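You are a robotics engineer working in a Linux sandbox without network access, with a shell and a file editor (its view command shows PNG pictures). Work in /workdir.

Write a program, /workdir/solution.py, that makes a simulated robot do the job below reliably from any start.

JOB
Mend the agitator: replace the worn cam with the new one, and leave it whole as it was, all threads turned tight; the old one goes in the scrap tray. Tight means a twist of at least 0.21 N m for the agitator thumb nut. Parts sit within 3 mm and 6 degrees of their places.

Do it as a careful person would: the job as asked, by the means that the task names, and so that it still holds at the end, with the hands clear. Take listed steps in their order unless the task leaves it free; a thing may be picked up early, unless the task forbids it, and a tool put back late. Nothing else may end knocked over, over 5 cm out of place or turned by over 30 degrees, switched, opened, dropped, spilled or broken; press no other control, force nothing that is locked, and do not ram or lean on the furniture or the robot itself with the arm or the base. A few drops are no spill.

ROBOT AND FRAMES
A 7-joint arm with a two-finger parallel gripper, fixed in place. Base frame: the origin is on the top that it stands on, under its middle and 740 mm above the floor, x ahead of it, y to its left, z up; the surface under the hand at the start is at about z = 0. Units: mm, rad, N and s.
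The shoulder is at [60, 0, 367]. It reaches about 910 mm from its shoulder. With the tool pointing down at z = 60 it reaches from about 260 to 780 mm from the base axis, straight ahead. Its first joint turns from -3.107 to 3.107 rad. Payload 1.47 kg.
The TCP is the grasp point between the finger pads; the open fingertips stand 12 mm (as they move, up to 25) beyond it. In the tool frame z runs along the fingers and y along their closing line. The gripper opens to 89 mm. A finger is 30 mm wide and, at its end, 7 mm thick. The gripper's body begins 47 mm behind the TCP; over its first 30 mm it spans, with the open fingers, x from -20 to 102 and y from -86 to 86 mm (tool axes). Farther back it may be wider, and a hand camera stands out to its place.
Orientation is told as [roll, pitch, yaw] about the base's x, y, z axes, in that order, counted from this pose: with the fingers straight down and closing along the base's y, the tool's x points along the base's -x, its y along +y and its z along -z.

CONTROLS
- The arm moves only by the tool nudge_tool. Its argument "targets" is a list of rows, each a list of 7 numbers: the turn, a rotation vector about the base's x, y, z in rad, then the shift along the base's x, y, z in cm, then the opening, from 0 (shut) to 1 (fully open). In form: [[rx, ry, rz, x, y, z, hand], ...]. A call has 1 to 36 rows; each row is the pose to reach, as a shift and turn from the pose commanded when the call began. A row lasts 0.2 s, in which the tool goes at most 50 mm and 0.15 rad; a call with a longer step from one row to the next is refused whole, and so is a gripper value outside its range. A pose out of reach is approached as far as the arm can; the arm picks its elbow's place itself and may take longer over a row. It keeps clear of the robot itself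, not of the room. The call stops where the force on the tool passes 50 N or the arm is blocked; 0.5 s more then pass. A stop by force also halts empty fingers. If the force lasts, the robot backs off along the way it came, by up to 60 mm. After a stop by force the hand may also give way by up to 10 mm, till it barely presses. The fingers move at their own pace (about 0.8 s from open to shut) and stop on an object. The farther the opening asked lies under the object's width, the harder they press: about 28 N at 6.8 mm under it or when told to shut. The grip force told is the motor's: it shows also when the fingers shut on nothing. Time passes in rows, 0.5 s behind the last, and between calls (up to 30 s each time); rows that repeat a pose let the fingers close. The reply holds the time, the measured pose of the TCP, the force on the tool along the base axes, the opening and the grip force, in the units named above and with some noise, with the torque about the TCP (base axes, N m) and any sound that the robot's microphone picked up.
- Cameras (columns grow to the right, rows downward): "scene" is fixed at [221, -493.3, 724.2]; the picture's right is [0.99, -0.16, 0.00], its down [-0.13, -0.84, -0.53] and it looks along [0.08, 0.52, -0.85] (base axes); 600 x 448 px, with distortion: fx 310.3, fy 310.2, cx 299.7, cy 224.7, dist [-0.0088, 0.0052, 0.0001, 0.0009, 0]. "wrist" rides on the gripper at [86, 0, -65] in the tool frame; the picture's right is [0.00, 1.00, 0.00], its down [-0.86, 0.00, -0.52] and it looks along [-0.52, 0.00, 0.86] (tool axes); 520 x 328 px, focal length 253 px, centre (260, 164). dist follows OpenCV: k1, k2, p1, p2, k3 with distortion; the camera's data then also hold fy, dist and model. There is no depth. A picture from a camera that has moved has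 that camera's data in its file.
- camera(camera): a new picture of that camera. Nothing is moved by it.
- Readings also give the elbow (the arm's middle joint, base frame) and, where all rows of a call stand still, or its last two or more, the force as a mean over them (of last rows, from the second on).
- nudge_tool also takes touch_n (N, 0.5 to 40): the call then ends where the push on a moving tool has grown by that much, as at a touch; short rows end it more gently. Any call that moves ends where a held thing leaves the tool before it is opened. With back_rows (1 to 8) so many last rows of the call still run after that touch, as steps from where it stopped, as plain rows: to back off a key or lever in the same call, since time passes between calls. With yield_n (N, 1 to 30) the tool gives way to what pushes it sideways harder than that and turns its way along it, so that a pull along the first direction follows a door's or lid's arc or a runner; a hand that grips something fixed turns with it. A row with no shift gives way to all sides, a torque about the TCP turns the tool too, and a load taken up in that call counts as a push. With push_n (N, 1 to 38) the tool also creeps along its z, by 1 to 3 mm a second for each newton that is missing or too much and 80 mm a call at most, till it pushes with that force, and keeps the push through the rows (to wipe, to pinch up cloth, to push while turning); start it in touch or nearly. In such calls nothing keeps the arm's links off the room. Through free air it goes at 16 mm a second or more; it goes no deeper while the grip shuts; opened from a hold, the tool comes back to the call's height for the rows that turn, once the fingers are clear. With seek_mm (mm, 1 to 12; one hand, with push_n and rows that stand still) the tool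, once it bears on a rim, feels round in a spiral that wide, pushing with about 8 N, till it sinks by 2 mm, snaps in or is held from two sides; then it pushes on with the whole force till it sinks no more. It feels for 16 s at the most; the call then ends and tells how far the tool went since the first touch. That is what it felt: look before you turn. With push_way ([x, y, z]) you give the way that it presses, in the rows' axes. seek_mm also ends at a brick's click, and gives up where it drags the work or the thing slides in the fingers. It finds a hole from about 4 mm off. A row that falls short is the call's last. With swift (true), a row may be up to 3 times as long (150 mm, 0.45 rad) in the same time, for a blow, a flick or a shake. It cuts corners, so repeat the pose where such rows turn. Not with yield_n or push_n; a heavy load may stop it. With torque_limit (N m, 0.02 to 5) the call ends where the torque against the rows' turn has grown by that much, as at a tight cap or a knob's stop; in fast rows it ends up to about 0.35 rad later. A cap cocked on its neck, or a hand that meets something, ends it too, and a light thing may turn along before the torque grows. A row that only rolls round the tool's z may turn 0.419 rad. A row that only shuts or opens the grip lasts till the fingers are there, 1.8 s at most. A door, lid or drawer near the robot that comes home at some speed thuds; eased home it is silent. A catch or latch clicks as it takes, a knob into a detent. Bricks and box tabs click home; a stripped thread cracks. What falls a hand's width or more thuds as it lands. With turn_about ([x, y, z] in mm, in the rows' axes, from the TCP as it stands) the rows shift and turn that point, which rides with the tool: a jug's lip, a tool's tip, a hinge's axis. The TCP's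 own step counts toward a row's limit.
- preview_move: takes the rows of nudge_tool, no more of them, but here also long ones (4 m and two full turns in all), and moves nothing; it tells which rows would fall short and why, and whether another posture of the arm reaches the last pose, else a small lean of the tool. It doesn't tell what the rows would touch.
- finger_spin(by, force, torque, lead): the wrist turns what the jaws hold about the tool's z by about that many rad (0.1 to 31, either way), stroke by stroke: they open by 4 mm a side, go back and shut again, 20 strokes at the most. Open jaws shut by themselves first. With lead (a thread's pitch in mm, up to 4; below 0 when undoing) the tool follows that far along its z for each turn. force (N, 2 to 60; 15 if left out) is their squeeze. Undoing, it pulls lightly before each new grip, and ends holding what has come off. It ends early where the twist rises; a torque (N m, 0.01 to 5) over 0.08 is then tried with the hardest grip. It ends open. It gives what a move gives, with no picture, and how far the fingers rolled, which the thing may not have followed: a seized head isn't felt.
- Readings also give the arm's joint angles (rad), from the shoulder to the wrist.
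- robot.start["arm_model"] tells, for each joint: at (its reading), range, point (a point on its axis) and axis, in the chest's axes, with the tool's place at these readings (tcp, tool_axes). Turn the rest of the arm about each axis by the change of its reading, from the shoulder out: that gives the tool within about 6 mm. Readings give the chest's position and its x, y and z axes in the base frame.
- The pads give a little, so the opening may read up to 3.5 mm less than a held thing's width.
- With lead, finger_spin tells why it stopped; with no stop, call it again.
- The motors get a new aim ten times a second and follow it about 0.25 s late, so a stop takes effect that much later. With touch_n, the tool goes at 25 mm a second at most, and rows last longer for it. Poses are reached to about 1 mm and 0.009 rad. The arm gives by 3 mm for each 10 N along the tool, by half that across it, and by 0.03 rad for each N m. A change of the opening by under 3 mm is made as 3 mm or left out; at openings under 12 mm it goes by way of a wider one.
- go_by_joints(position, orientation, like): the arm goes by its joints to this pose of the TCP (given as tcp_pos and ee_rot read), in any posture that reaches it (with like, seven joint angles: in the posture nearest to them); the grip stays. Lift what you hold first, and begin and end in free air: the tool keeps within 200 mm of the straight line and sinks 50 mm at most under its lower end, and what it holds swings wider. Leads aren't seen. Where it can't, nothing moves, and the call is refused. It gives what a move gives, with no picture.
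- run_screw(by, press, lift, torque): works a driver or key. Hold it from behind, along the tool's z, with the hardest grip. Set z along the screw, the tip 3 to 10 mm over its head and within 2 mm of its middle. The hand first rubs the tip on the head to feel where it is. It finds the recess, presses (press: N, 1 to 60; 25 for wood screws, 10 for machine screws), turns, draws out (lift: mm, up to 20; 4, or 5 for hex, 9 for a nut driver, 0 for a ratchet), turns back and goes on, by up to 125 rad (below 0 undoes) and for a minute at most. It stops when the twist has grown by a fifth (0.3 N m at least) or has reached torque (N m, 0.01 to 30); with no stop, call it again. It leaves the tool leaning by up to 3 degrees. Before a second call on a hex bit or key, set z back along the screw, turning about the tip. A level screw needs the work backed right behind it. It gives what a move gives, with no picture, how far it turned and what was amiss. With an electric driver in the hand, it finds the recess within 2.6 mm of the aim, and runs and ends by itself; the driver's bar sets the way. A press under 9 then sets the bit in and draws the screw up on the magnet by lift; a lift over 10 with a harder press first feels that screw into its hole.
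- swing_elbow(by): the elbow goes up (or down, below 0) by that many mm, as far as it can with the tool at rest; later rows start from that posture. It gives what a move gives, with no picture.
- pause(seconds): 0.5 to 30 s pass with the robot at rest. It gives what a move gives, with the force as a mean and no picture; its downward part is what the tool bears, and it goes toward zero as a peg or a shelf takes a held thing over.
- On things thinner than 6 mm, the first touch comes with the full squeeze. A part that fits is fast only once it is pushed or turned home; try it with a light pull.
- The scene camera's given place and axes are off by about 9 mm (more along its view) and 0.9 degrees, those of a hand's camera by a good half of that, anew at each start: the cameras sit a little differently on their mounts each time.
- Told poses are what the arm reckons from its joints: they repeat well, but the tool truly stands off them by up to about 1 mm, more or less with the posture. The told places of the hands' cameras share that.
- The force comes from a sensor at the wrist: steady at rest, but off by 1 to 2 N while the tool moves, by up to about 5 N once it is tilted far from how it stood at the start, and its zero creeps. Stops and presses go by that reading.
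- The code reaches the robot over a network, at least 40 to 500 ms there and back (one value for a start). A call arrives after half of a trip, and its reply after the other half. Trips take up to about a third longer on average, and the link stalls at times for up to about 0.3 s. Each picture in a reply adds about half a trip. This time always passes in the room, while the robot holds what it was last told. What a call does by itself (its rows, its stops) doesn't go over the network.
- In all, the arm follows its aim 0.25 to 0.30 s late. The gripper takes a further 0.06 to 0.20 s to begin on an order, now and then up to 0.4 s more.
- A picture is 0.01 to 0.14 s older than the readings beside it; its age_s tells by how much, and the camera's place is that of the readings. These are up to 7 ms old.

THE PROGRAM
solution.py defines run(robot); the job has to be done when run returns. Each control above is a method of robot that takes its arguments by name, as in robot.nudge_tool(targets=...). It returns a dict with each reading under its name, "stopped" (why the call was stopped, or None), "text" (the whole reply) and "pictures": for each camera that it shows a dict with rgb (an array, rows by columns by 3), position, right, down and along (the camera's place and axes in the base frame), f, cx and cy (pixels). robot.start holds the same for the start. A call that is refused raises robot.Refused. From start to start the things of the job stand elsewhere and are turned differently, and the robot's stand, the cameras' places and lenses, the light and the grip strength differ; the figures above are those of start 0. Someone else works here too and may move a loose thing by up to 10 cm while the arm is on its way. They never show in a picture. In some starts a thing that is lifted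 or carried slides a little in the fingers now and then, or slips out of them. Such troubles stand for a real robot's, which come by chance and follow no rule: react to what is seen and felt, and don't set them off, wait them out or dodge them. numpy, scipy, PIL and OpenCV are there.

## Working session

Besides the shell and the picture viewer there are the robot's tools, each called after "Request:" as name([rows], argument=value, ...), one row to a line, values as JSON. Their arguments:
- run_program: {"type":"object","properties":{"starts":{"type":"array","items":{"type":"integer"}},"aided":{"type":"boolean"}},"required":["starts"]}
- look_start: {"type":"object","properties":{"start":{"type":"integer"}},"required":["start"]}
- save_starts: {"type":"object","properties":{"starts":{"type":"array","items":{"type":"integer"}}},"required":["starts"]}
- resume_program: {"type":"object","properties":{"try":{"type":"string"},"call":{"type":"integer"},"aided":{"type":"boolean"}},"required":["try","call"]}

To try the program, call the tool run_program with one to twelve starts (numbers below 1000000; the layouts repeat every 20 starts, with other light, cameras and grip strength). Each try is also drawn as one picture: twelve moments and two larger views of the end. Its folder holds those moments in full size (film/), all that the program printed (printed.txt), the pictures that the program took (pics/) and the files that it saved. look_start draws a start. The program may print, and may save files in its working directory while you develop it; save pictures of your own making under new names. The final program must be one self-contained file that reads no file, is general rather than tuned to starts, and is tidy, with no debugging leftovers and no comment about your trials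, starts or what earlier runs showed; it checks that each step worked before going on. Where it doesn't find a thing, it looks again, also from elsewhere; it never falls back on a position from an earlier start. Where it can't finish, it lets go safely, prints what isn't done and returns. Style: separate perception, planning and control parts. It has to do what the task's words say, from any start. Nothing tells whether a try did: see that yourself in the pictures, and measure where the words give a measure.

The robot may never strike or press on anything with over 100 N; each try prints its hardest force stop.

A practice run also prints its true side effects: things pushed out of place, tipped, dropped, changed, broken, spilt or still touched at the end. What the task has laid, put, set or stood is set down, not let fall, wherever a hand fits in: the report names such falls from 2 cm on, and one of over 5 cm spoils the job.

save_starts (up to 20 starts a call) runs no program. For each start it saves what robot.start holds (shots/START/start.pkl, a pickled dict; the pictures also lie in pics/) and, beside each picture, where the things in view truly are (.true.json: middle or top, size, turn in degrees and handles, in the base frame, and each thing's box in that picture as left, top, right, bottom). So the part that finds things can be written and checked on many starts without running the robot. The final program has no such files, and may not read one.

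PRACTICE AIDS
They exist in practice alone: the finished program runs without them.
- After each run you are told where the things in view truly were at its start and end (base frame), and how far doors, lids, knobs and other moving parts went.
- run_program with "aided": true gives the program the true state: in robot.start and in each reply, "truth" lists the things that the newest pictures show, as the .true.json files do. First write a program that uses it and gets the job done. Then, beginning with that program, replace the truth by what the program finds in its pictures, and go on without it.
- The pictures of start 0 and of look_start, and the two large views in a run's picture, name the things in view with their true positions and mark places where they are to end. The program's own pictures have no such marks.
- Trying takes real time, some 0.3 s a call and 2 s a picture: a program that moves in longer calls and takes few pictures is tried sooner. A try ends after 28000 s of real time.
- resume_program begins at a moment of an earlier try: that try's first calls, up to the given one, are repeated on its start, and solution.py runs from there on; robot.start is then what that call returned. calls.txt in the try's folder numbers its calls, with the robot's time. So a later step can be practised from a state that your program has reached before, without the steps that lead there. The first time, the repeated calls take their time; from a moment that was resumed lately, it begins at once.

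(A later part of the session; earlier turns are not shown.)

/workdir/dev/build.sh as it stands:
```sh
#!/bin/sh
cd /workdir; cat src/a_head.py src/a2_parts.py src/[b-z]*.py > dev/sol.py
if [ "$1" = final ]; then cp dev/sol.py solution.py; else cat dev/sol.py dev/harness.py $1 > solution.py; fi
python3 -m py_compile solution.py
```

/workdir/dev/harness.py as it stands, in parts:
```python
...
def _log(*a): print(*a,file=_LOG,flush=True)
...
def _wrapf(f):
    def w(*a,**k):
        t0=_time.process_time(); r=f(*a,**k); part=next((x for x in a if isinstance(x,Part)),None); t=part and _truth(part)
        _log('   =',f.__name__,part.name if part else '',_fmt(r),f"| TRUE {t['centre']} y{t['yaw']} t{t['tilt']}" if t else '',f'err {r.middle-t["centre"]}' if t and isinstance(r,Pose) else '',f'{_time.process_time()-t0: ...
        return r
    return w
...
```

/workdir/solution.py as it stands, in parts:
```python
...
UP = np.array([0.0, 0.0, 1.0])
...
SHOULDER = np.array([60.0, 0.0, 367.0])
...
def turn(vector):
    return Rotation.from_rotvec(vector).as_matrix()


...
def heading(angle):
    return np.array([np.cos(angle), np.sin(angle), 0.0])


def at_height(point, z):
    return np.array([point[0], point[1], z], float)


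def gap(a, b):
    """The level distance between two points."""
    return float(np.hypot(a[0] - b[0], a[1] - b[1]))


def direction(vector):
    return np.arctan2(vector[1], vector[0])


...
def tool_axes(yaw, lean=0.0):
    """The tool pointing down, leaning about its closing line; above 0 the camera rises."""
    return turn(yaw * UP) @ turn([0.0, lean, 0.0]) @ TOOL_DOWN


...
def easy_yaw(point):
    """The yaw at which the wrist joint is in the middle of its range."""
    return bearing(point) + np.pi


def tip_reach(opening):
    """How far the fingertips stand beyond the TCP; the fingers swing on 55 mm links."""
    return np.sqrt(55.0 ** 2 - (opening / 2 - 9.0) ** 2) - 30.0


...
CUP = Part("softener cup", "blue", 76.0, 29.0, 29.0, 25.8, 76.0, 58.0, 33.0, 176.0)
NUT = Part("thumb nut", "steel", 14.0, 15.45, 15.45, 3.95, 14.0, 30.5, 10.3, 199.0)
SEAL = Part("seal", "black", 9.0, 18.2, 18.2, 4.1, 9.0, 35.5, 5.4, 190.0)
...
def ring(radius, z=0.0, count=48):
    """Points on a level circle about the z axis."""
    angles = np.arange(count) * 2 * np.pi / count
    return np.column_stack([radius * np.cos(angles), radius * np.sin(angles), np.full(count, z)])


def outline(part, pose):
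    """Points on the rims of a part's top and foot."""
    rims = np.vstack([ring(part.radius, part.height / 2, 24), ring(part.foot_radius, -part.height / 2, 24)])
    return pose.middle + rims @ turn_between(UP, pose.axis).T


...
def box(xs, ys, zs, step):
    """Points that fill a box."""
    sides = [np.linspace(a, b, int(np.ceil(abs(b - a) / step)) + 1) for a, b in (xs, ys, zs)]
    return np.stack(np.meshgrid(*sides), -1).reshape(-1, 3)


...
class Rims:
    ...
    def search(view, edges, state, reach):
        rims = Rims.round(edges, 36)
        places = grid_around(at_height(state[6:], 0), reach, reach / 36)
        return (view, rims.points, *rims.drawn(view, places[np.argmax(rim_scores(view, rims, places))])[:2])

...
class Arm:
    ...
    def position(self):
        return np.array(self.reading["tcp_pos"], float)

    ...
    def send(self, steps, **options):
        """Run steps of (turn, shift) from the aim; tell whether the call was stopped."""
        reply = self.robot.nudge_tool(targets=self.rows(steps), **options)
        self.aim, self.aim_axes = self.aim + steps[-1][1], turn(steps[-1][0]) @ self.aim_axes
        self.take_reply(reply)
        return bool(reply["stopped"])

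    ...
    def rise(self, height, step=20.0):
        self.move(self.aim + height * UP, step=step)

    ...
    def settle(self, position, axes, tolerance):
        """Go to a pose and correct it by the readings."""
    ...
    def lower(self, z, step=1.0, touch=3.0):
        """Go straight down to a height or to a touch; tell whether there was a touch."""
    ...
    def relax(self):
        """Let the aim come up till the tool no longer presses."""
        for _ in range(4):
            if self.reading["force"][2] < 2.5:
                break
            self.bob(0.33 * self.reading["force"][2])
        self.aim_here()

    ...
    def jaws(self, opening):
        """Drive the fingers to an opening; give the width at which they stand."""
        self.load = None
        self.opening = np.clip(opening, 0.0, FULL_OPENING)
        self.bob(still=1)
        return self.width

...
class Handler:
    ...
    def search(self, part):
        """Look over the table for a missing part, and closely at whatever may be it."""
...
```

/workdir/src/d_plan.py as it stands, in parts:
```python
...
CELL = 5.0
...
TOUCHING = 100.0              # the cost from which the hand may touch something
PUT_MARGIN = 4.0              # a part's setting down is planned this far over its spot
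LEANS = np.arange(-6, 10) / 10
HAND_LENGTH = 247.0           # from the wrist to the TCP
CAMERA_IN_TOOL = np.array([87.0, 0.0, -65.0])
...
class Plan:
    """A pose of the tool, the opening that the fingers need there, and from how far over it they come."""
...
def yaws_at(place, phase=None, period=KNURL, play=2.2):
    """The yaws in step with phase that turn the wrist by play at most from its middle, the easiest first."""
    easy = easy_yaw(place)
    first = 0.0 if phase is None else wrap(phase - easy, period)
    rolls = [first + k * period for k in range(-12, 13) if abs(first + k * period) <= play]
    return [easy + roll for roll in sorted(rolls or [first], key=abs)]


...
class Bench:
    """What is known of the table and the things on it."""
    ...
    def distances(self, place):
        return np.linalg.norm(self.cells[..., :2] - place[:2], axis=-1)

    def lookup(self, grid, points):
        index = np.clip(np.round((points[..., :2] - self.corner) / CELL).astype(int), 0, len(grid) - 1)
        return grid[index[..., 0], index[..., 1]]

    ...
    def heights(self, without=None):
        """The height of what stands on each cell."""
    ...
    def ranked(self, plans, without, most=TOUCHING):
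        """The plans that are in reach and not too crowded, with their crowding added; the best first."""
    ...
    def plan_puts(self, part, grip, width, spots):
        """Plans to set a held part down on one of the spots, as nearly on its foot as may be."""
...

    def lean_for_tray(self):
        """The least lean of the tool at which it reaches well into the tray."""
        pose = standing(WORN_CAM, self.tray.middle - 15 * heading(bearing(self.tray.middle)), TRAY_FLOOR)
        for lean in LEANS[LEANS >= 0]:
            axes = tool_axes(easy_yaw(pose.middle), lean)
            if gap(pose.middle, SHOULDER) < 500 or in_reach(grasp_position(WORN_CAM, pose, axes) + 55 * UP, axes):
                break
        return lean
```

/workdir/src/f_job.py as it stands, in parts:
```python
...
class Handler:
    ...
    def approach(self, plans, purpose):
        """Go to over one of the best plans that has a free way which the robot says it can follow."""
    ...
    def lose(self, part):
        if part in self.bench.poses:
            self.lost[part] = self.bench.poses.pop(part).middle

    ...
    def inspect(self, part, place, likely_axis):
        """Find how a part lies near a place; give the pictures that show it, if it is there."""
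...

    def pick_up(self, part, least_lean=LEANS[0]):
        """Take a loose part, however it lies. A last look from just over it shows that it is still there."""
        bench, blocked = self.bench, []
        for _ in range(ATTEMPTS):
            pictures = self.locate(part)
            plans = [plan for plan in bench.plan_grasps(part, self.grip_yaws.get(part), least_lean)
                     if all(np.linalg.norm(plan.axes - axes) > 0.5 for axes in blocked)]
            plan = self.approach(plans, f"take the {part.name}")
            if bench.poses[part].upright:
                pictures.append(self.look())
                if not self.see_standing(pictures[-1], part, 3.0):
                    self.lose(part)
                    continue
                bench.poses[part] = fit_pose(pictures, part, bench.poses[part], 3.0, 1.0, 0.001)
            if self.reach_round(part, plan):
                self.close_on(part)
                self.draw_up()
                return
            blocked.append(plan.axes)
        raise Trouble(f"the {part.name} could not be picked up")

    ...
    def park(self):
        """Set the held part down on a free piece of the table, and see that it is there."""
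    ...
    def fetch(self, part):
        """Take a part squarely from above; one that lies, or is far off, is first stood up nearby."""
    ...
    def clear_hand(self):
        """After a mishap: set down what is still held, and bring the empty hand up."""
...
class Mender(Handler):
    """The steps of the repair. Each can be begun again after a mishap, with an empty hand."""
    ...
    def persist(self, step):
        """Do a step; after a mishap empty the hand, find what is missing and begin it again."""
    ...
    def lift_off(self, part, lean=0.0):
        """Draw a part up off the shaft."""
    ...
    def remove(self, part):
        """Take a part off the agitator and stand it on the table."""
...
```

View /workdir/runs/037_start1001/film.png

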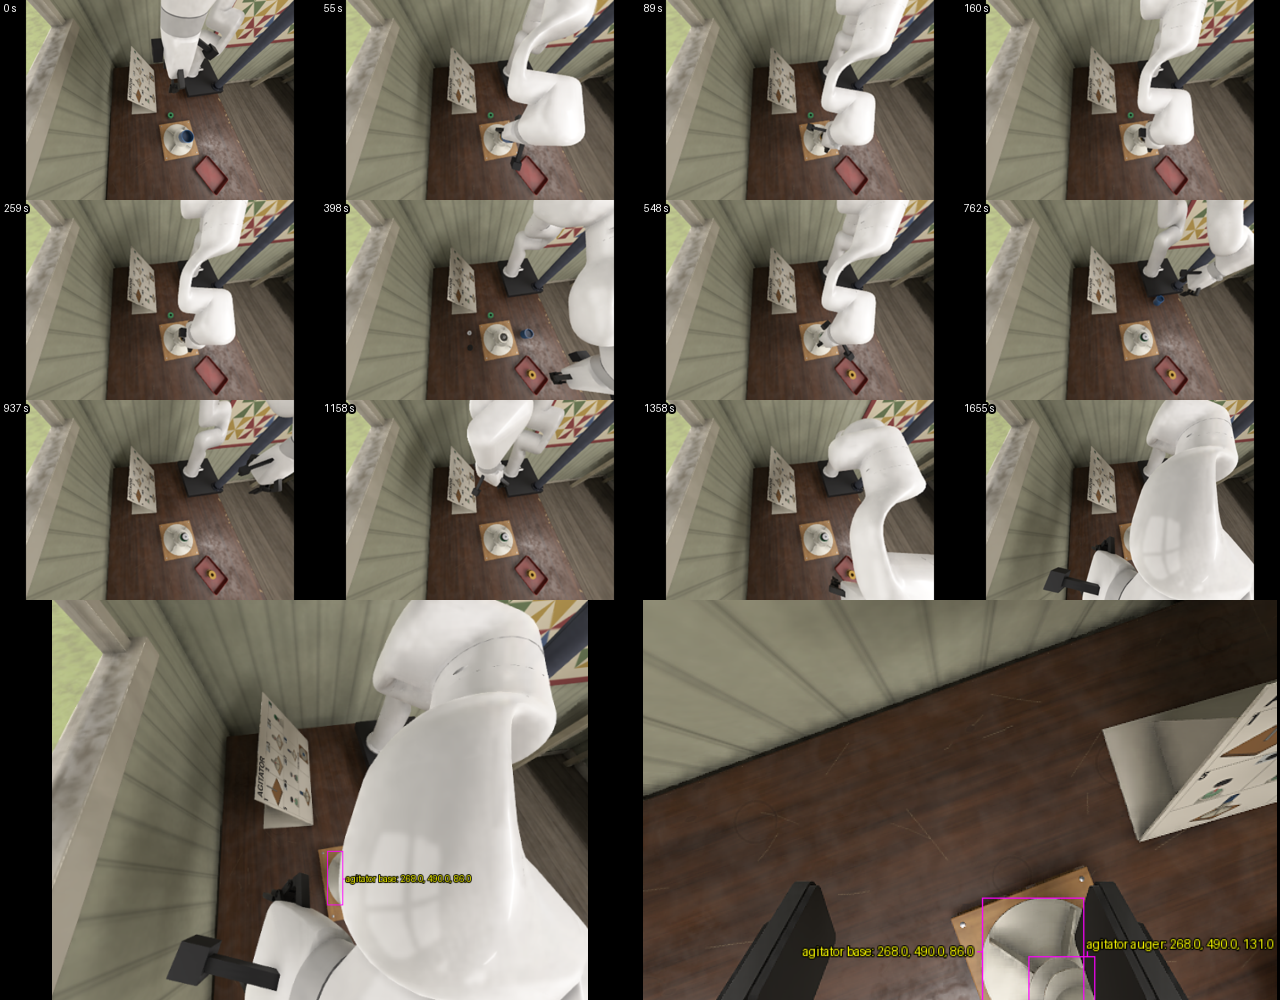

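View /workdir/runs/037_start1007/film.png

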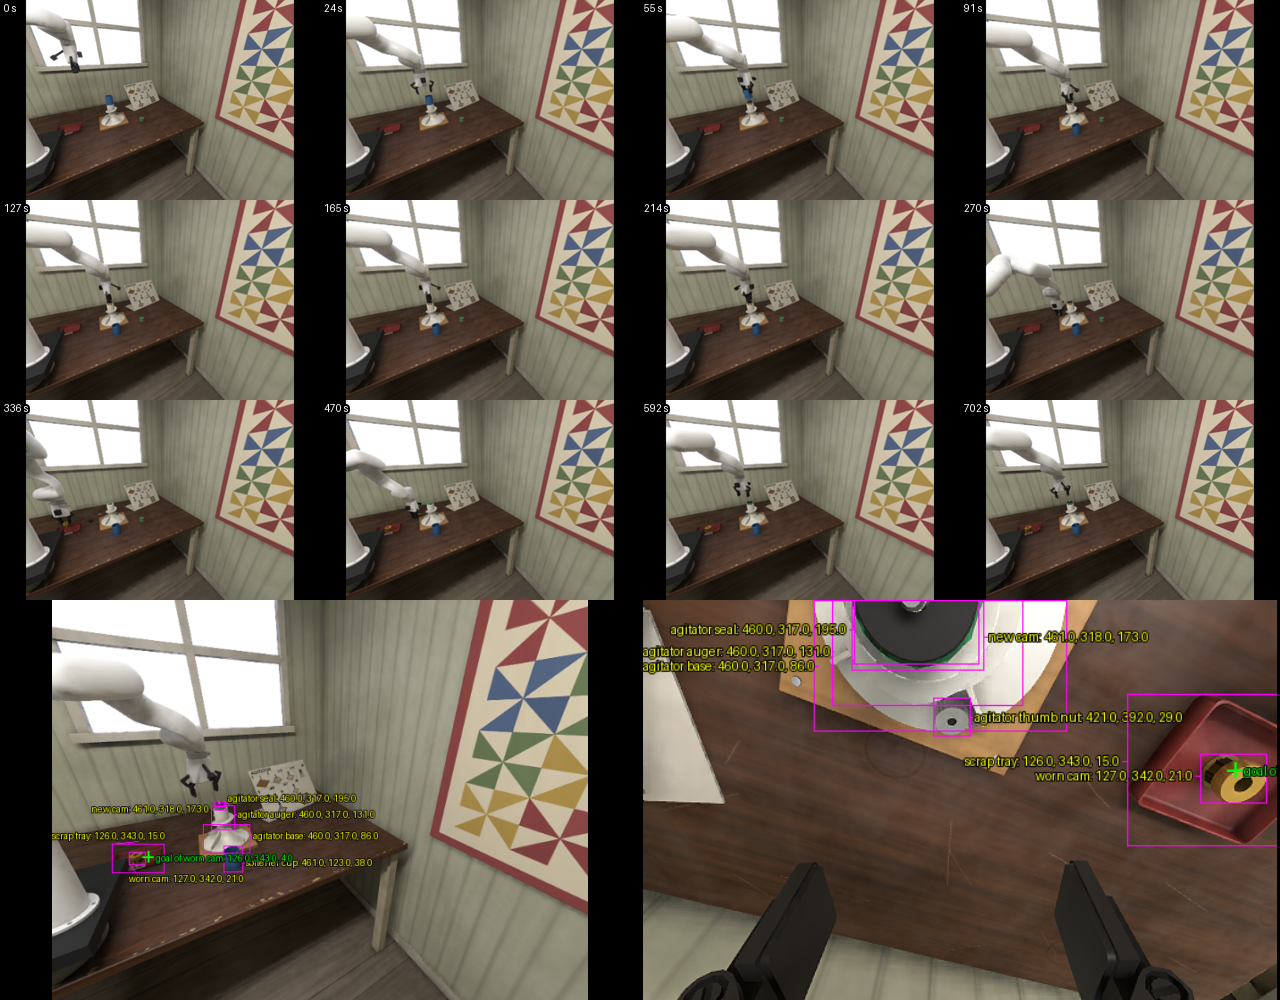

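```bash
cd /workdir && ls runs/037_start1001 runs/037_start1001/pics | head -30; head -c 1500 runs/037_start1001/calls.txt; cat dev/harness.py; cat dev/sum.sh dev/ev.sh
```

```text
runs/037_start1001:
calls.txt
film
film.png
pics
printed.txt
solution.py

runs/037_start1001/pics:
000_scene.json
000_scene.png
000_wrist.json
000_wrist.png
005_wrist.json
005_wrist.png
008_wrist.json
008_wrist.png
012_wrist.json
012_wrist.png
016_wrist.json
016_wrist.png
019_wrist.json
019_wrist.png
024_wrist.json
024_wrist.png
028_wrist.json
028_wrist.png
031_wrist.json
031_wrist.png
040_wrist.json
1 1.1 s nudge_tool
2 3.6 s nudge_tool
3 5.3 s nudge_tool
4 5.5 s camera
5 8.7 s nudge_tool
6 9.7 s nudge_tool
7 9.9 s camera
8 13.1 s nudge_tool
9 14.1 s nudge_tool
10 14.3 s camera
11 17.5 s nudge_tool
12 18.5 s nudge_tool
13 18.7 s camera
14 20.5 s nudge_tool
15 21.4 s nudge_tool
16 21.6 s camera
17 26.9 s nudge_tool
18 28.8 s nudge_tool
19 29.8 s nudge_tool
20 30.0 s camera
21 33.6 s nudge_tool
22 34.6 s nudge_tool
23 34.8 s camera
24 36.0 s nudge_tool
25 37.0 s nudge_tool
26 37.2 s camera
27 43.4 s nudge_tool
28 44.3 s nudge_tool
29 45.2 s nudge_tool
30 49.9 s nudge_tool
31 51.5 s nudge_tool
32 52.4 s nudge_tool
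33 52.6 s camera
34 55.1 s nudge_tool
35 56.0 s preview_move
36 57.8 s nudge_tool
37 59.6 s nudge_tool
38 60.5 s nudge_tool
39 60.7 s camera
40 64.0 s nudge_tool
41 66.6 s nudge_tool
42 68.0 s nudge_tool
43 69.5 s nudge_tool
44 70.5 s nudge_tool
45 70.7 s camera
46 72.6 s nudge_tool
47 76.9 s nudge_tool
48 77.9 s nudge_tool
49 78.8 s nudge_tool
50 81.1 s nudge_tool
51 82.0 s nudge_tool
52 83.8 s nudge_tool
53 85.1 s nudge_tool
54 86.2 s nudge_tool
55 87.8 s nudge_tool
56 89.1 s nudge_tool
57 90.3 s nudge_tool
58 91.8 s nudge_tool
59 93.3 s nudge_tool
60 95.0 s nudge_tool
61 96.8 s nudge_tool
62 102.9 s nudge_tool
63 104.2 s nudge_tool
64 105.2 s nudge_tool
65 106.5 s nudge_tool
66 111.7 s nudge_tool
67 114.0 s nudge_tool
68 115.5 s nudge_tool
69 121.7 s nudge_tool
70 123.0 s nudge_tool
71 123.9 s nudge_tool
72 125.5 s nudge_tool
73 130.6 s nudge_tool
74 132.9 s nu

# ---------------- development harness ----------------
import pickle as _pk, inspect as _ins, traceback as _tb, time as _time, re as _re
np.set_printoptions(precision=2,suppress=True,linewidth=220)
_LOG=open('log.txt','w'); _SHOTS=[]; _STATE={}
def _log(*a): print(*a,file=_LOG,flush=True)
_NAMES={'softener cup':'softener cup','thumb nut':'agitator thumb nut','seal':'agitator seal','worn cam':'worn cam','new cam':'new cam'}
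def _truth(part):
    for t in _STATE.get('truth') or []:
        if t['name']==_NAMES[part.name]: return t
def _where(): return '>'.join(f.function for f in reversed(_ins.stack(0)[2:12]) if f.function not in ('run','_run','<lambda>','send','<module>','w','_run_code','_run_module_as_main','<genexpr>','call','persist'))
class _Proxy:
    def __init__(s,r): s._r=r; s.start=r.start; s.Refused=r.Refused; s.n=0
    def __getattr__(s,name):
        def call(**kw):
            s.n+=1
            try: r=getattr(s._r,name)(**kw)
            except s._r.Refused as e: _log(f'#{s.n} REFUSED',name,_where(),e); raise
            if name=='camera':
                _STATE['truth']=r.get('truth'); m=_STATE['m']
                _SHOTS.append(dict(n=s.n,where=_where(),pic=r['pictures'][kw['camera']],truth=r.get('truth'),mount=m.mount,gains=m.gains,pos=m.arm.position,axes=m.arm.axes,width=m.arm.width,held=m.held and m.held.name,grip=m.held and (m.grip.middle,m.grip.axis)))
                _log(f'#{s.n} PIC {len(_SHOTS)-1}',_where())
            elif name=='preview_move': _log(f'#{s.n} PREVIEW',_where(),r['text'][:200])
            else:
                ex=[x for x in r['text'].split('\n') if not x.startswith(('time','tcp_pos','ee_rot','force','moment','grip_width','grasp_force','joint','elbow','chest','stopped in','mean force','stops so far'))]
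                q=r['joint angles']
                _log(f"#{s.n} t{r['time']} {_where()} p{r['tcp_pos']} y{r['ee_rot'][2]} F{r['force']} Mz{r['moment'][2]} w{r['grip_width']}/{r['grasp_force']} q3 {q[2]} q7 {q[6]}",('STOP '+r['stopped'][8:75]) if r['stopped'] else '',*ex)
            return r
        return call
def _fmt(x):
    if isinstance(x,Pose): return f'{x.middle} ax{x.axis}'
    if isinstance(x,Plate): return f'{x.middle[:2]} {np.degrees(x.yaw):.0f}'
    if isinstance(x,Plan): return f'Plan(c{x.cost:.1f} {x.position} {_fmt(x.axes)} o{x.opening:.0f})'
    if isinstance(x,Picture): return 'pic'
    if isinstance(x,(tuple,list)): return '('+', '.join(_fmt(y) for y in x[:4])+')'
    if isinstance(x,np.ndarray) and x.shape==(3,3): y,s=yaw_and_swing(x); return f'yaw{y:.2f} lean{np.arcsin(x[2,0]):.2f}'
    if isinstance(x,float): return f'{x:.3f}'
    return str(x)
def _wrapf(f):
    def w(*a,**k):
        t0=_time.process_time(); r=f(*a,**k); part=next((x for x in a if isinstance(x,Part)),None); t=part and _truth(part)
        _log('   =',f.__name__,part.name if part else '',_fmt(r),f"| TRUE {t['centre']} y{t['yaw']} t{t['tilt']}" if t else '',f'err {r.middle-t["centre"]}' if t and isinstance(r,Pose) else '',f'{_time.process_time()-t0:.1f}s',f"sc{_STATE['ss']:.2f}" if f.__name__=='find_standing' else '')
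        return r
    return w
for _n in 'spot_agitator calibrate board_yaw find_tray find_standing fit_pose find_in_hand dog_turn find_anyhow likely_places'.split():
    if _n in globals(): globals()[_n]=_wrapf(globals()[_n])
for _c,_ns in ((Bench,'lean_for_tray'),(Handler,'approach feel_cup_floor'),(Mender,'tighten holds_fast')):
    for _n in _ns.split():
        if hasattr(_c,_n): setattr(_c,_n,_wrapf(getattr(_c,_n)))
_ss=standing_scores
def standing_scores(*a):
    r=_ss(*a); _STATE['ss']=r.max(); return r
_init=Mender.__init__
def _i(s,r): _init(s,r); _STATE['m']=s
Mender.__init__=_i
def _ti(s,*a): Exception.__init__(s,*a); _log('!!! TROUBLE',type(s).__name__,*a,_where())
Trouble.__init__=_ti
_run=run
def run(robot):
    try: _run(_Proxy(robot))
    finally:
        for x in _SHOTS: x['pic']=dict(x['pic'],rgb=cv2.imencode('.png',x['pic']['rgb'])[1])
        _pk.dump(_SHOTS,open('shots.pkl','wb'))
        b=_STATE['m'].bench
        if b is not None: cv2.imwrite('map.png',np.clip(b.heights()**.5*15,0,255).astype(np.uint8).T[::-1])
#!/bin/sh
# condensed per-run events
cd /workdir; for d in runs/$1*; do echo "$d: $(grep -E 'TROUBLE|passed its limit|= find_(in_hand|standing) .* None|thud' $d/log.txt | sed -E 's/!!! TROUBLE Trouble //; s/^#([0-9]+) t([0-9]+).*(thud|passed its limit at [0-9]+).*/#\1 \3/; s/ +/ /g; s/ [0-9.]+s.*//; s/>(approach|travel|move).*//' | cut -c1-90 | tr '\n' ';')"; done
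for d in runs/$1*; do echo -n "${d##*t}:$(grep -o 'q3 [-0-9.]*' $d/log.txt | awk '{a=$2<0?-$2:$2; if(a>m)m=a} END{print m}')/$(grep -c straighten $d/log.txt)/$(grep -c 'fall short\|out of reach\|REFUSED' $d/log.txt) "; done; echo
#!/bin/sh
# usage: ev.sh run pattern count : condensed events after first match
grep -E '^   =|!!!|STOP|REFUSED|fall short|out of reach' /workdir/runs/$1/log.txt | grep -v -E "= fit_pose|o89\)|likely_pl" | sed -E 's/ +/ /g; s/STOP in row ([0-9]+): the force on the tool changed.*/TOUCH\1/; s/ err \[[^]]*\]//; s/ [0-9.]+s( |$)/ /; s/>_gsend//; s/ q7 [-0-9.]+//' | cut -c1-${4:-170} | grep -A$3 -m1 -E "$2"
```

```bash
cd /workdir && awk '$2>690 && $2<960' runs/037_start1001/calls.txt | grep camera | tr '\n' ';'; echo; ls runs/037_start1001/pics/*.png | sed 's/.*\///' | tr '\n' ' '; cat dev/view.py
```

```text
386 706.9 s camera;391 711.8 s camera;396 715.9 s camera;401 724.2 s camera;412 741.5 s camera;417 748.1 s camera;422 754.7 s camera;427 764.0 s camera;432 771.1 s camera;437 778.1 s camera;444 790.5 s camera;449 794.8 s camera;456 804.9 s camera;463 813.0 s camera;469 822.2 s camera;474 826.9 s camera;488 846.0 s camera;493 854.4 s camera;503 869.5 s camera;508 876.1 s camera;513 882.7 s camera;518 891.1 s camera;523 897.9 s camera;528 904.6 s camera;533 915.1 s camera;538 922.0 s camera;543 929.0 s camera;548 937.4 s camera;553 943.9 s camera;559 950.9 s camera;
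000_scene.png 000_wrist.png 005_wrist.png 008_wrist.png 012_wrist.png 016_wrist.png 019_wrist.png 024_wrist.png 028_wrist.png 031_wrist.png 040_wrist.png 048_wrist.png 055_wrist.png 1001_wrist.png 1008_wrist.png 1013_wrist.png 1019_wrist.png 1027_wrist.png 1032_wrist.png 1037_wrist.png 1044_wrist.png 1049_wrist.png 1054_wrist.png 153_wrist.png 159_wrist.png 166_wrist.png 175_wrist.png 188_wrist.png 193_wrist.png 199_wrist.png 204_wrist.png 211_wrist.png 217_wrist.png 225_wrist.png 233_wrist.png 236_wrist.png 242_wrist.png 252_wrist.png 258_wrist.png 263_wrist.png 269_wrist.png 274_wrist.png 278_wrist.png 283_wrist.png 291_wrist.png 297_wrist.png 303_wrist.png 314_wrist.png 320_wrist.png 331_wrist.png 337_wrist.png 343_wrist.png 349_wrist.png 356_wrist.png 434_wrist.png 439_wrist.png 444_wrist.png 450_wrist.png 461_wrist.png 466_wrist.png 471_wrist.png 477_wrist.png 482_wrist.png 487_wrist.png 494_wrist.png 499_wrist.png 507_wrist.png 514_wrist.png 520_wrist.png 525_wrist.png 540_wrist.png 545_wrist.png 555_wrist.png 560_wrist.png 565_wrist.png 571_wrist.png 576_wrist.png 581_wrist.png 586_wrist.png 591_wrist.png 596_wrist.png 602_wrist.png 607_wrist.png 613_wrist.png 620_wrist.png 625_wrist.png 630_wrist.png 644_wrist.png 651_wrist.png 656_wrist.png 663_wrist.png 669_wrist.png 674_wrist.png 679_wrist.png 684_wrist.png 689_wrist.png 696_wrist.png 704_wrist.png 709_wrist.png 714_wrist.png 719_wrist.png 724_wrist.png 731_wrist.png 737_wrist.png 742_wrist.png 750_wrist.png 755_wrist.png 760_wrist.png 767_wrist.png 772_wrist.png 778_wrist.png 787_wrist.png 792_wrist.png 797_wrist.png 802_wrist.png 807_wrist.png 812_wrist.png 817_wrist.png 823_wrist.png 828_wrist.png 834_wrist.png 841_wrist.png 848_wrist.png 853_wrist.png 858_wrist.png 863_wrist.png 871_wrist.png 876_wrist.png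 881_wrist.png 889_wrist.png 894_wrist.png 899_wrist.png 906_wrist.png 911_wrist.png 917_wrist.png 925_wrist.png 930_wrist.png 935_wrist.png 940_wrist.png 945_wrist.png 950_wrist.png 955_wrist.png 960_wrist.png 966_wrist.png 972_wrist.png 979_wrist.png 986_wrist.png 991_wrist.png 996_wrist.png # usage: view.py run out cols scale idx...   (draws the held part's rims as believed, and true poses)
import sys,pickle,cv2,numpy as np
sys.path.insert(0,'/workdir/dev')
from sol import *
def load(run):
    S=pickle.load(open(f'/workdir/runs/{run}/shots.pkl','rb'))
    for s in S: s['pic']['rgb']=cv2.imdecode(s['pic']['rgb'],1)
    return S
if __name__=='__main__':
    S=load(sys.argv[1]); cols=int(sys.argv[3]); sc=float(sys.argv[4]); ims=[]
    for i in sys.argv[5:]:
        s=S[int(i)]; im=cv2.resize(s['pic']['rgb'],(int(520*sc),int(328*sc)),interpolation=cv2.INTER_CUBIC)
        cv2.putText(im,i+' '+s['where'][-45:],(3,12),0,0.4,(255,255,0),1); ims.append(im)
    while len(ims)%cols: ims.append(ims[0]*0)
    cv2.imwrite(sys.argv[2],np.vstack([np.hstack(ims[k:k+cols]) for k in range(0,len(ims),cols)])[...,::-1])
```

```bash
cd /workdir && cat > dev/sheet.py <<'E'
import sys,cv2,numpy as np
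run,out,cols,sc=sys.argv[1],sys.argv[2],int(sys.argv[3]),float(sys.argv[4]); ims=[]
for n in sys.argv[5:]:
    im=cv2.imread(f'/workdir/runs/{run}/pics/{int(n):03d}_wrist.png'); im=cv2.resize(im,None,fx=sc,fy=sc,interpolation=cv2.INTER_AREA if sc<1 else cv2.INTER_CUBIC)
    cv2.putText(im,n,(3,14),0,0.5,(0,255,255),1); ims.append(im)
while len(ims)%cols: ims.append(ims[0]*0)
cv2.imwrite(out,np.vstack([np.hstack(ims[k:k+cols]) for k in range(0,len(ims),cols)]))
E
python3 dev/sheet.py 037_start1001 /tmp/s1.png 4 0.7 434 439 444 450 461 466 471 477 482 487 494 499 507 514 520 525 540 545 555 560; sed -n 470,503p runs/037_start1001/calls.txt | tr '\n' ';'
```

```text
470 822.9 s preview_move;471 824.8 s nudge_tool;472 825.8 s nudge_tool;473 826.7 s nudge_tool;474 826.9 s camera;475 827.6 s preview_move;476 829.3 s nudge_tool;477 830.2 s nudge_tool;478 831.8 s nudge_tool;479 832.7 s nudge_tool;480 833.7 s nudge_tool;481 834.6 s nudge_tool;482 835.5 s nudge_tool;483 841.6 s nudge_tool;484 843.0 s nudge_tool;485 843.5 s preview_move;486 844.9 s nudge_tool;487 845.8 s nudge_tool;488 846.0 s camera;489 847.1 s nudge_tool;490 851.6 s nudge_tool;491 853.2 s nudge_tool;492 854.1 s nudge_tool;493 854.4 s camera;494 855.8 s nudge_tool;495 857.4 s nudge_tool;496 860.1 s pause;497 861.5 s nudge_tool;498 862.8 s nudge_tool;499 863.3 s preview_move;500 867.3 s nudge_tool;501 868.3 s nudge_tool;502 869.2 s nudge_tool;503 869.5 s camera;
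```

View /tmp/s1.png

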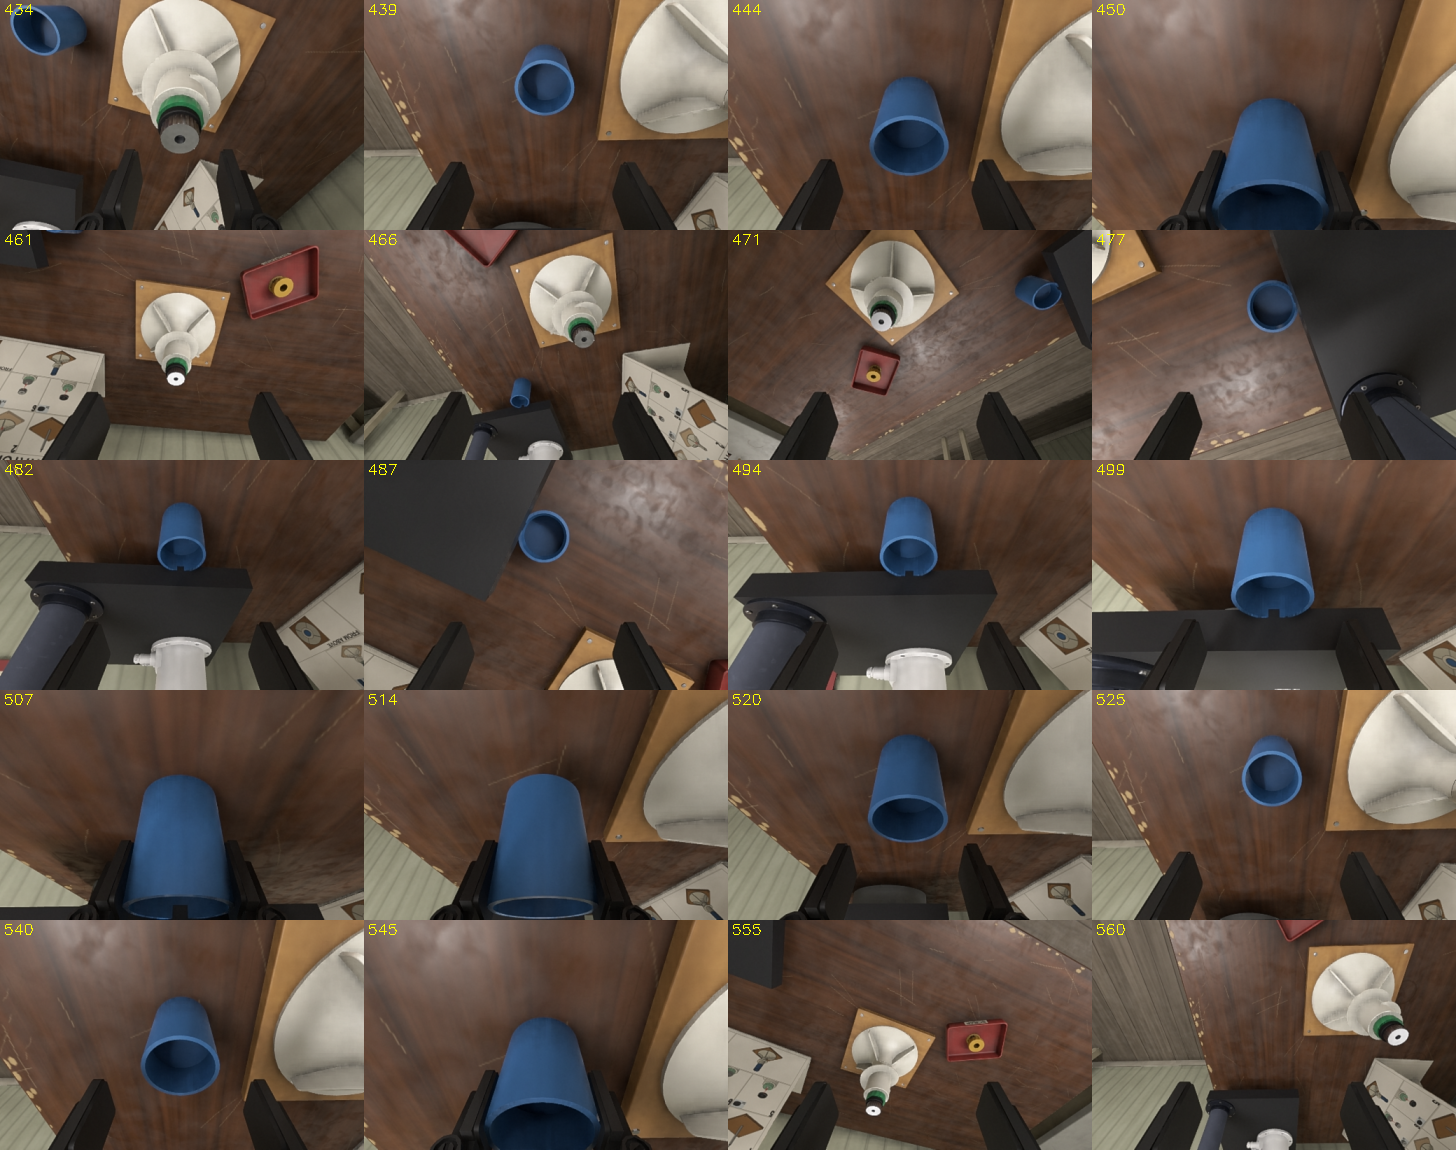

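```bash
cd /workdir && cat > dev/slips.py <<'E'
import glob,re,numpy as np
for f in sorted(glob.glob('/workdir/runs/*/log.txt')):
    d=f.split('/')[-2]
    gym='_gsend' in open(f.replace('log.txt','solution.py')).read()
    L=open(f).read().split('\n')
    for i,l in enumerate(L):
        if 'TROUBLE' in l and 'slipped' in l:
            p=next((re.search(r' p\[([^]]*)\]',x) for x in L[i::-1] if ' p[' in x),None)
            if not p: continue
            p=np.array(eval(p.group(1)))
            t=None;name=None
            for x in L[i+1:i+400]:
                if 'TROUBLE' in x: break
                m=re.search(r'= (?:find_anyhow|likely_places) (softener cup|thumb nut|seal|worn cam|new cam)',x)
                if m:
                    name=name or m.group(1)
                    m2=re.search(r'TRUE \[([^]]*)\] y\S+ t(\S+)',x)
                    if m2 and m.group(1)==name: t=np.array(eval(m2.group(1))); tilt=m2.group(2); break
            print(d[:3],d[9:],'G' if gym else 'N',(name or '?')[:8],f'z{p[2]:.0f}', f'd{np.hypot(*(t-p)[:2]):.0f} z{t[2]:.0f} t{tilt}' if t is not None else 'none')
E
python3 dev/slips.py | sort -k3,3 -k4,4 | awk '{printf "%s | ", $0; if(NR%4==0) print ""}'; echo; cat dev/gym.py
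```

```text
025 39 G ? z62 none | 036 141 G new cam z276 d591 z-714 t84 | 036 142 G new cam z274 d388 z21 t86 | 036 143 G new cam z170 d19 z21 t87 | 
036 143 G new cam z174 d233 z21 t84 | 036 143 G new cam z204 d65 z17 t180 | 036 145 G new cam z276 d222 z21 t86 | 036 151 G new cam z169 d158 z21 t84 | 
036 152 G new cam z260 d2 z17 t0 | 025 34 G seal z252 d26 z5 t180 | 025 38 G seal z253 d35 z14 t33 | 025 39 G seal z184 none | 
025 39 G seal z253 d31 z5 t0 | 025 43 G seal z254 d54 z5 t0 | 036 140 G seal z254 d46 z5 t180 | 036 146 G seal z254 d203 z18 t90 | 
036 148 G seal z185 d33 z5 t180 | 036 148 G seal z255 d25 z5 t180 | 036 152 G seal z254 d288 z5 t0 | 025 38 G softener z146 d202 z29 t90 | 
025 39 G softener z168 d38 z29 t90 | 025 39 G softener z298 d36 z60 t164 | 025 39 G softener z299 d395 z29 t90 | 025 43 G softener z168 d112 z29 t90 | 
025 43 G softener z297 d92 z29 t90 | 036 140 G softener z265 d975 z-706 t90 | 036 140 G softener z298 d287 z29 t90 | 036 146 G softener z300 d1 z215 t0 | 
036 151 G softener z299 d124 z29 t90 | 036 152 G softener z297 d391 z29 t90 | 025 33 G thumb nu z256 d11 z28 t22 | 025 34 G thumb nu z254 d110 z7 t180 | 
025 38 G thumb nu z255 d235 z16 t90 | 025 41 G thumb nu z254 none | 036 142 G thumb nu z256 d16 z27 t166 | 036 145 G thumb nu z146 d46 z7 t0 | 
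036 146 G thumb nu z164 d4 z7 t0 | 036 146 G thumb nu z220 none | 036 146 G thumb nu z256 d10 z24 t173 | 036 148 G thumb nu z219 d63 z7 t180 | 
025 34 G worn cam z256 d1 z173 t0 | 025 34 G worn cam z273 d118 z21 t81 | 025 38 G worn cam z273 d60 z39 t160 | 025 39 G worn cam z135 d59 z25 t84 | 
025 39 G worn cam z272 d181 z25 t86 | 025 41 G worn cam z272 d401 z17 t180 | 025 43 G worn cam z272 d101 z21 t180 | 036 140 G worn cam z275 d115 z17 t180 | 
036 142 G worn cam z136 d136 z17 t0 | 036 142 G worn cam z274 d164 z21 t87 | 036 145 G worn cam z251 d1 z173 t0 | 036 145 G worn cam z274 d189 z21 t86 | 
036 146 G worn cam z274 d0 z173 t0 | 036 148 G worn cam z258 d2 z173 t0 | 014 6 N ? z263 none | 015 10 N ? z193 none | 
015 12 N ? z311 none | 022 21 N ? z273 none | 033 155 N new cam z235 d3 z17 t0 | 031 113 N seal z256 d119 z5 t0 | 
031 119 N seal z220 d158 z16 t133 | 031 121 N seal z255 d45 z5 t0 | 033 126 N seal z255 d55 z5 t0 | 033 131 N seal z136 d51 z5 t180 | 
031 117 N softener z297 d114 z29 t90 | 031 123 N softener z298 d40 z38 t0 | 033 128 N softener z291 d2 z215 t0 | 021 4 N thumb nu z214 d17 z7 t0 | 
031 113 N thumb nu z165 d8 z7 t0 | 031 113 N thumb nu z225 d1 z7 t0 | 031 113 N thumb nu z256 none | 031 119 N thumb nu z256 d232 z15 t90 | 
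033 126 N thumb nu z256 d22 z31 t90 | 033 128 N thumb nu z173 d3 z7 t0 | 031 119 N worn cam z234 d1 z173 t0 | 
_GYM=dict(p=0.4,held=None,left=None,rng=None,n=0,most=4,parts=None)
_send=Arm.send
def _gsend(self,steps,**o):
    m=_STATE['m']; G=_GYM
    if G['rng'] is None: G['rng']=np.random.default_rng(int(np.asarray(self.robot.start['pictures']['wrist']['rgb']).sum()))
    if m.held is not G['held']:
        G['held']=m.held
        G['left']=int(G['rng'].integers(6,20)) if m.held and G['n']<G['most'] and G['rng'].random()<G['p'] and (not G['parts'] or m.held in G['parts']) else None
    if G['left'] is not None and m.held and not o and _ins.stack(0)[1].function=='move':
        if len(steps)>=G['left']:
            rows=self.rows(steps[:G['left']]); last=rows[-1]; G['left']=None; G['n']+=1
            wide=last[:6]+[min(1,(self.width+4)/89)]
            r=self.robot.nudge_tool(targets=rows+[wide,wide,last,last,last]); r['stopped']='gym drop'
            _log('!!! GYM DROP',m.held.name,r['tcp_pos']); print('drop',m.held.name,round(r['tcp_pos'][2]),end='; ')
            self.take_reply(r); return True
        G['left']-=len(steps)
    return _send(self,steps,**o)
Arm.send=_gsend
```

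```bash
cd /workdir && mkdir -p keep && cp solution.py keep/solution_037.py && cp -r src keep/src_037 && cat dev/ed.py && python3 - <<'E'
def rep(f,a,b):
    s=open(f).read(); assert s.count(a)==1,(f,a,s.count(a)); open(f,'w').write(s.replace(a,b))
rep('src/d_plan.py',"""LEANS = np.arange(-6, 10) / 10
""","""DRAG = 30.0                   # how far a part is dragged at a time
LEANS = np.arange(-6, 10) / 10
""")
rep('src/d_plan.py',"""    def lean_for_tray(self):
""","""    def way_out(self, part):
        \"\"\"The level direction in which a cornered or far-off part gains most room.\"\"\"
        tightness = (ndimage.gaussian_filter(np.minimum(self.heights(part), 100.0), 25.0 / CELL)
                     + np.abs(self.distances(SHOULDER) - 470) / 20)
        ways = ring(1.0, 0.0, 24)
        return ways[np.argmin(self.lookup(tightness, self.poses[part].middle + DRAG * ways))]

    def plan_drags(self, part, way):
        \"\"\"Plans to set the shut fingertips on a part, with the hand leaning the way that it is to go.\"\"\"
        pose = self.poses[part]
        top = at_height(pose.middle + 3.0 * way, outline(part, pose)[:, 2].max())
        plans = []
        for yaw in yaws_at(top, direction(way), np.pi / 4, 2.7):
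            for lean in LEANS[LEANS >= 0]:
                axes = turn(lean * np.cross(UP, way)) @ tool_axes(yaw)
                tips = box((-15, 15), (-7, 7), (tip_reach(0.0),) * 2, 4) @ axes.T
                contact = tips[tips[:, 2] < tips[:, 2].min() + 0.5].mean(axis=0)
                cost = 3 * lean + gap(contact, tips.mean(axis=0)) / 5 + 0.3 * abs(yaw - easy_yaw(top))
                plans.append(Plan(cost, top - contact, axes, 0.0, 25.0))
        crowding = self.crowding(part)
        return [plan for plan in self.ranked(plans, part, 2 * TOUCHING)
                if crowding(plan, plan.position + DRAG * way) < 2 * TOUCHING]

    def lean_for_tray(self):
""")
rep('src/f_job.py',"""            plan = self.approach(plans, f"take the {part.name}")
            if bench.poses[part].upright:
""","""            if not plans:
                self.drag_out(part)
                continue
            plan = self.approach(plans, f"take the {part.name}")
            if bench.poses[part].upright:
""")
rep('src/f_job.py',"""    def pick_up(self, part, least_lean=LEANS[0]):
""","""    def drag_out(self, part):
        \"\"\"Press lightly on a part that the jaws cannot get round, and drag it to where there is more room.\"\"\"
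        arm, bench = self.arm, self.bench
        way = bench.way_out(part)
        plan = self.approach(bench.plan_drags(part, way), f"get at the {part.name}")
        arm.jaws(0.0)
        arm.settle(plan.over - 10 * UP, plan.axes, 0.6)
        if arm.lower(plan.position[2] - 12.0):
            arm.send([(np.zeros(3), share * DRAG * way) for share in np.arange(1, 21) / 20],
                     push_n=4.0, push_way=[0, 0, -1])
            arm.relax()
        arm.rise(40.0)
        if not self.inspect(part, bench.poses[part].middle + DRAG / 2 * way, bench.poses[part].axis):
            self.lose(part)

    def pick_up(self, part, least_lean=LEANS[0]):
""")
E
cat > dev/corner.py <<'E'
def _run(robot):
    m=Mender(robot); rng=np.random.default_rng(int(np.asarray(robot.start['pictures']['wrist']['rgb']).sum()))
    m.persist(m.survey); m.persist(lambda:m.remove(CUP))
    for part in (NUT,SEAL):
        m.persist(lambda:m.lift_off(part) if part in m.fitted else m.fetch(part))
        for k in range(4):
            r=rng.uniform(62,88); side=rng.choice([-1,1])
            for t in range(8):
                a=m.bench.board.yaw+np.pi/4+rng.integers(4)*np.pi/2+side*np.arcsin((part.radius+rng.uniform(3,10))/r)
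                spot=at_height(m.axis+r*heading(a),66.0+4*t)
                plans=m.bench.plan_puts(part,m.grip,m.arm.width,[(0,spot)])
                if plans: break
            try:
                p=m.approach(plans,'test'); m.arm.lower(p.position[2],5.0)
                m.bench.poses[part]=m.held_pose; m.held=None; m.arm.jaws(m.arm.width+12); m.arm.rise(40.)
                _log('!!! PLACED',part.name,spot)
                if not m.inspect(part,at_height(spot,32),UP): m.lose(part)
                m.persist(lambda:m.fetch(part))
                print(part.name[:4],'ok',end='; ')
            except Trouble as e:
                print(part.name,'FAIL',e)
                if 'slipped' not in str(e): return
                m.clear_hand(); m.persist(lambda:m.fetch(part))
        m.park()
Bench.way_out=_wrapf(Bench.way_out)
E
dev/build.sh dev/corner.py
```

```text
def edit(name,*pairs):
    p='/workdir/src/'+name; s=open(p).read()
    for x in pairs:
        if len(x)==2:
            assert s.count(x[0])==1,(name,s.count(x[0]),x[0]); s=s.replace(*x)
        else:
            assert s.count(x[0])==1,(name,s.count(x[0]),x[0]); a=s.index(x[0]); b=s.index(x[1],a+1) if x[1] else len(s); s=s[:a]+x[2]+s[b:]
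    open(p,'w').write(s)
```

Request:
run_program(starts=[160,162,164,167], aided=true)

```text
start 160: the program ran to its end; ended at 1237 s after 875 calls; force stops 0; side effects: none; picture: runs/038_start160/film.png
truly, at the start (base frame, mm): agitator base middle [318.0, -160.0, 86.0], turned -90.0 degrees; agitator auger middle [318.0, -160.0, 131.0], turned -90.0 degrees; new cam middle [342.0, -390.0, 17.0], turned 63.0 degrees; softener cup middle [318.0, -160.0, 214.0], turned -90.0 degrees; scrap top [231.0, 85.0, 4.0], turned -97.0 degrees
truly, at the end (base frame, mm): agitator base middle [318.0, -160.0, 86.0], turned -94.0 degrees; agitator auger middle [318.0, -160.0, 131.0], turned -94.0 degrees; new cam middle [342.0, -390.0, 17.0], turned 63.0 degrees; agitator seal middle [318.0, -160.0, 195.0], turned -94.0 degrees; agitator thumb nut middle [389.0, -206.0, 29.0], turned -26.0 degrees; softener cup middle [522.0, -105.0, 38.0], turned -74.0 degrees; worn cam middle [318.0, -160.0, 173.0], turned -94.0 degrees; scrap top [231.0, 85.0, 4.0], turned -97.0 degrees; leaflet middle [560.0, -480.0, 133.0], turned -100.0 degrees; scrap tray middle [231.0, 85.0, 15.0], turned -97.0 degrees
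thum ok; thumb nut FAIL the arm finds no way to get at the thumb nut

start 162: the program ran to its end; ended at 470 s after 253 calls; force stops 0; side effects: none; picture: runs/038_start162/film.png
truly, at the start (base frame, mm): agitator base middle [318.0, -560.0, 86.0], turned -90.0 degrees; agitator auger middle [318.0, -560.0, 131.0], turned -90.0 degrees; new cam middle [232.0, -766.0, 17.0], turned -20.0 degrees; softener cup middle [318.0, -560.0, 214.0], turned -90.0 degrees; scrap top [279.0, -259.0, 4.0], turned -55.0 degrees; scrap tray middle [279.0, -259.0, 15.0], turned -55.0 degrees
truly, at the end (base frame, mm): agitator base middle [318.0, -560.0, 86.0], turned -90.0 degrees; agitator auger middle [318.0, -559.0, 131.0], turned -90.0 degrees; new cam middle [232.0, -766.0, 17.0], turned -20.0 degrees; agitator seal middle [318.0, -560.0, 195.0], turned -90.0 degrees; agitator thumb nut middle [276.0, -638.0, 28.0], turned -102.0 degrees; softener cup middle [118.0, -561.0, 38.0], turned -108.0 degrees; worn cam middle [318.0, -560.0, 173.0], turned -90.0 degrees; scrap top [279.0, -259.0, 4.0], turned -55.0 degrees; leaflet middle [610.0, -869.0, 133.0], turned -101.0 degrees; scrap tray middle [279.0, -259.0, 15.0], turned -55.0 degrees
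thumb nut FAIL the arm finds no way to get at the thumb nut

start 164: the program ran to its end; ended at 488 s after 251 calls; force stops 0; side effects: none; picture: runs/038_start164/film.png
truly, at the start (base frame, mm): agitator base middle [465.0, 15.0, 86.0], turned -135.0 degrees; agitator auger middle [465.0, 15.0, 131.0], turned -135.0 degrees; new cam middle [309.0, -147.0, 17.0], turned -114.0 degrees; softener cup middle [465.0, 15.0, 214.0], turned -135.0 degrees; scrap top [720.0, 259.0, 4.0], turned -111.0 degrees
truly, at the end (base frame, mm): agitator base middle [465.0, 15.0, 86.0], turned -135.0 degrees; agitator auger middle [465.0, 16.0, 131.0], turned -135.0 degrees; new cam middle [309.0, -147.0, 17.0], turned -114.0 degrees; agitator seal middle [465.0, 15.0, 195.0], turned -135.0 degrees; agitator thumb nut middle [490.0, -67.0, 28.0], turned -173.0 degrees; softener cup middle [371.0, 190.0, 38.0], turned -106.0 degrees; worn cam middle [465.0, 15.0, 173.0], turned -135.0 degrees; scrap top [720.0, 259.0, 4.0], turned -111.0 degrees; leaflet middle [487.0, -413.0, 133.0], turned -125.0 degrees; scrap tray middle [720.0, 259.0, 15.0], turned -111.0 degrees
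thumb nut FAIL the arm finds no way to get at the thumb nut

start 167: the program ran to its end; ended at 285 s after 131 calls; force stops 0; side effects: ag nut is still touched; picture: runs/038_start167/film.png
truly, at the start (base frame, mm): agitator base middle [460.0, 318.0, 86.0], turned 0.0 degrees; agitator auger middle [460.0, 318.0, 131.0], turned 0.0 degrees; new cam middle [692.0, 188.0, 17.0], turned -18.0 degrees; softener cup middle [460.0, 318.0, 214.0], turned 0.0 degrees; scrap top [126.0, 343.0, 4.0], turned 0.0 degrees
truly, at the end (base frame, mm): agitator base middle [460.0, 318.0, 86.0], turned 0.0 degrees; agitator auger middle [460.0, 317.0, 131.0], turned 0.0 degrees; new cam middle [692.0, 188.0, 17.0], turned -18.0 degrees; agitator seal middle [460.0, 318.0, 195.0], turned 0.0 degrees; agitator thumb nut middle [460.0, 318.0, 235.0], turned 145.0 degrees; softener cup middle [460.0, 122.0, 38.0], turned -21.0 degrees; worn cam middle [460.0, 318.0, 173.0], turned 0.0 degrees; scrap top [126.0, 343.0, 4.0], turned 0.0 degrees; scrap tray middle [126.0, 343.0, 15.0], turned 0.0 degrees
thumb nut FAIL the arm finds no way to test
```

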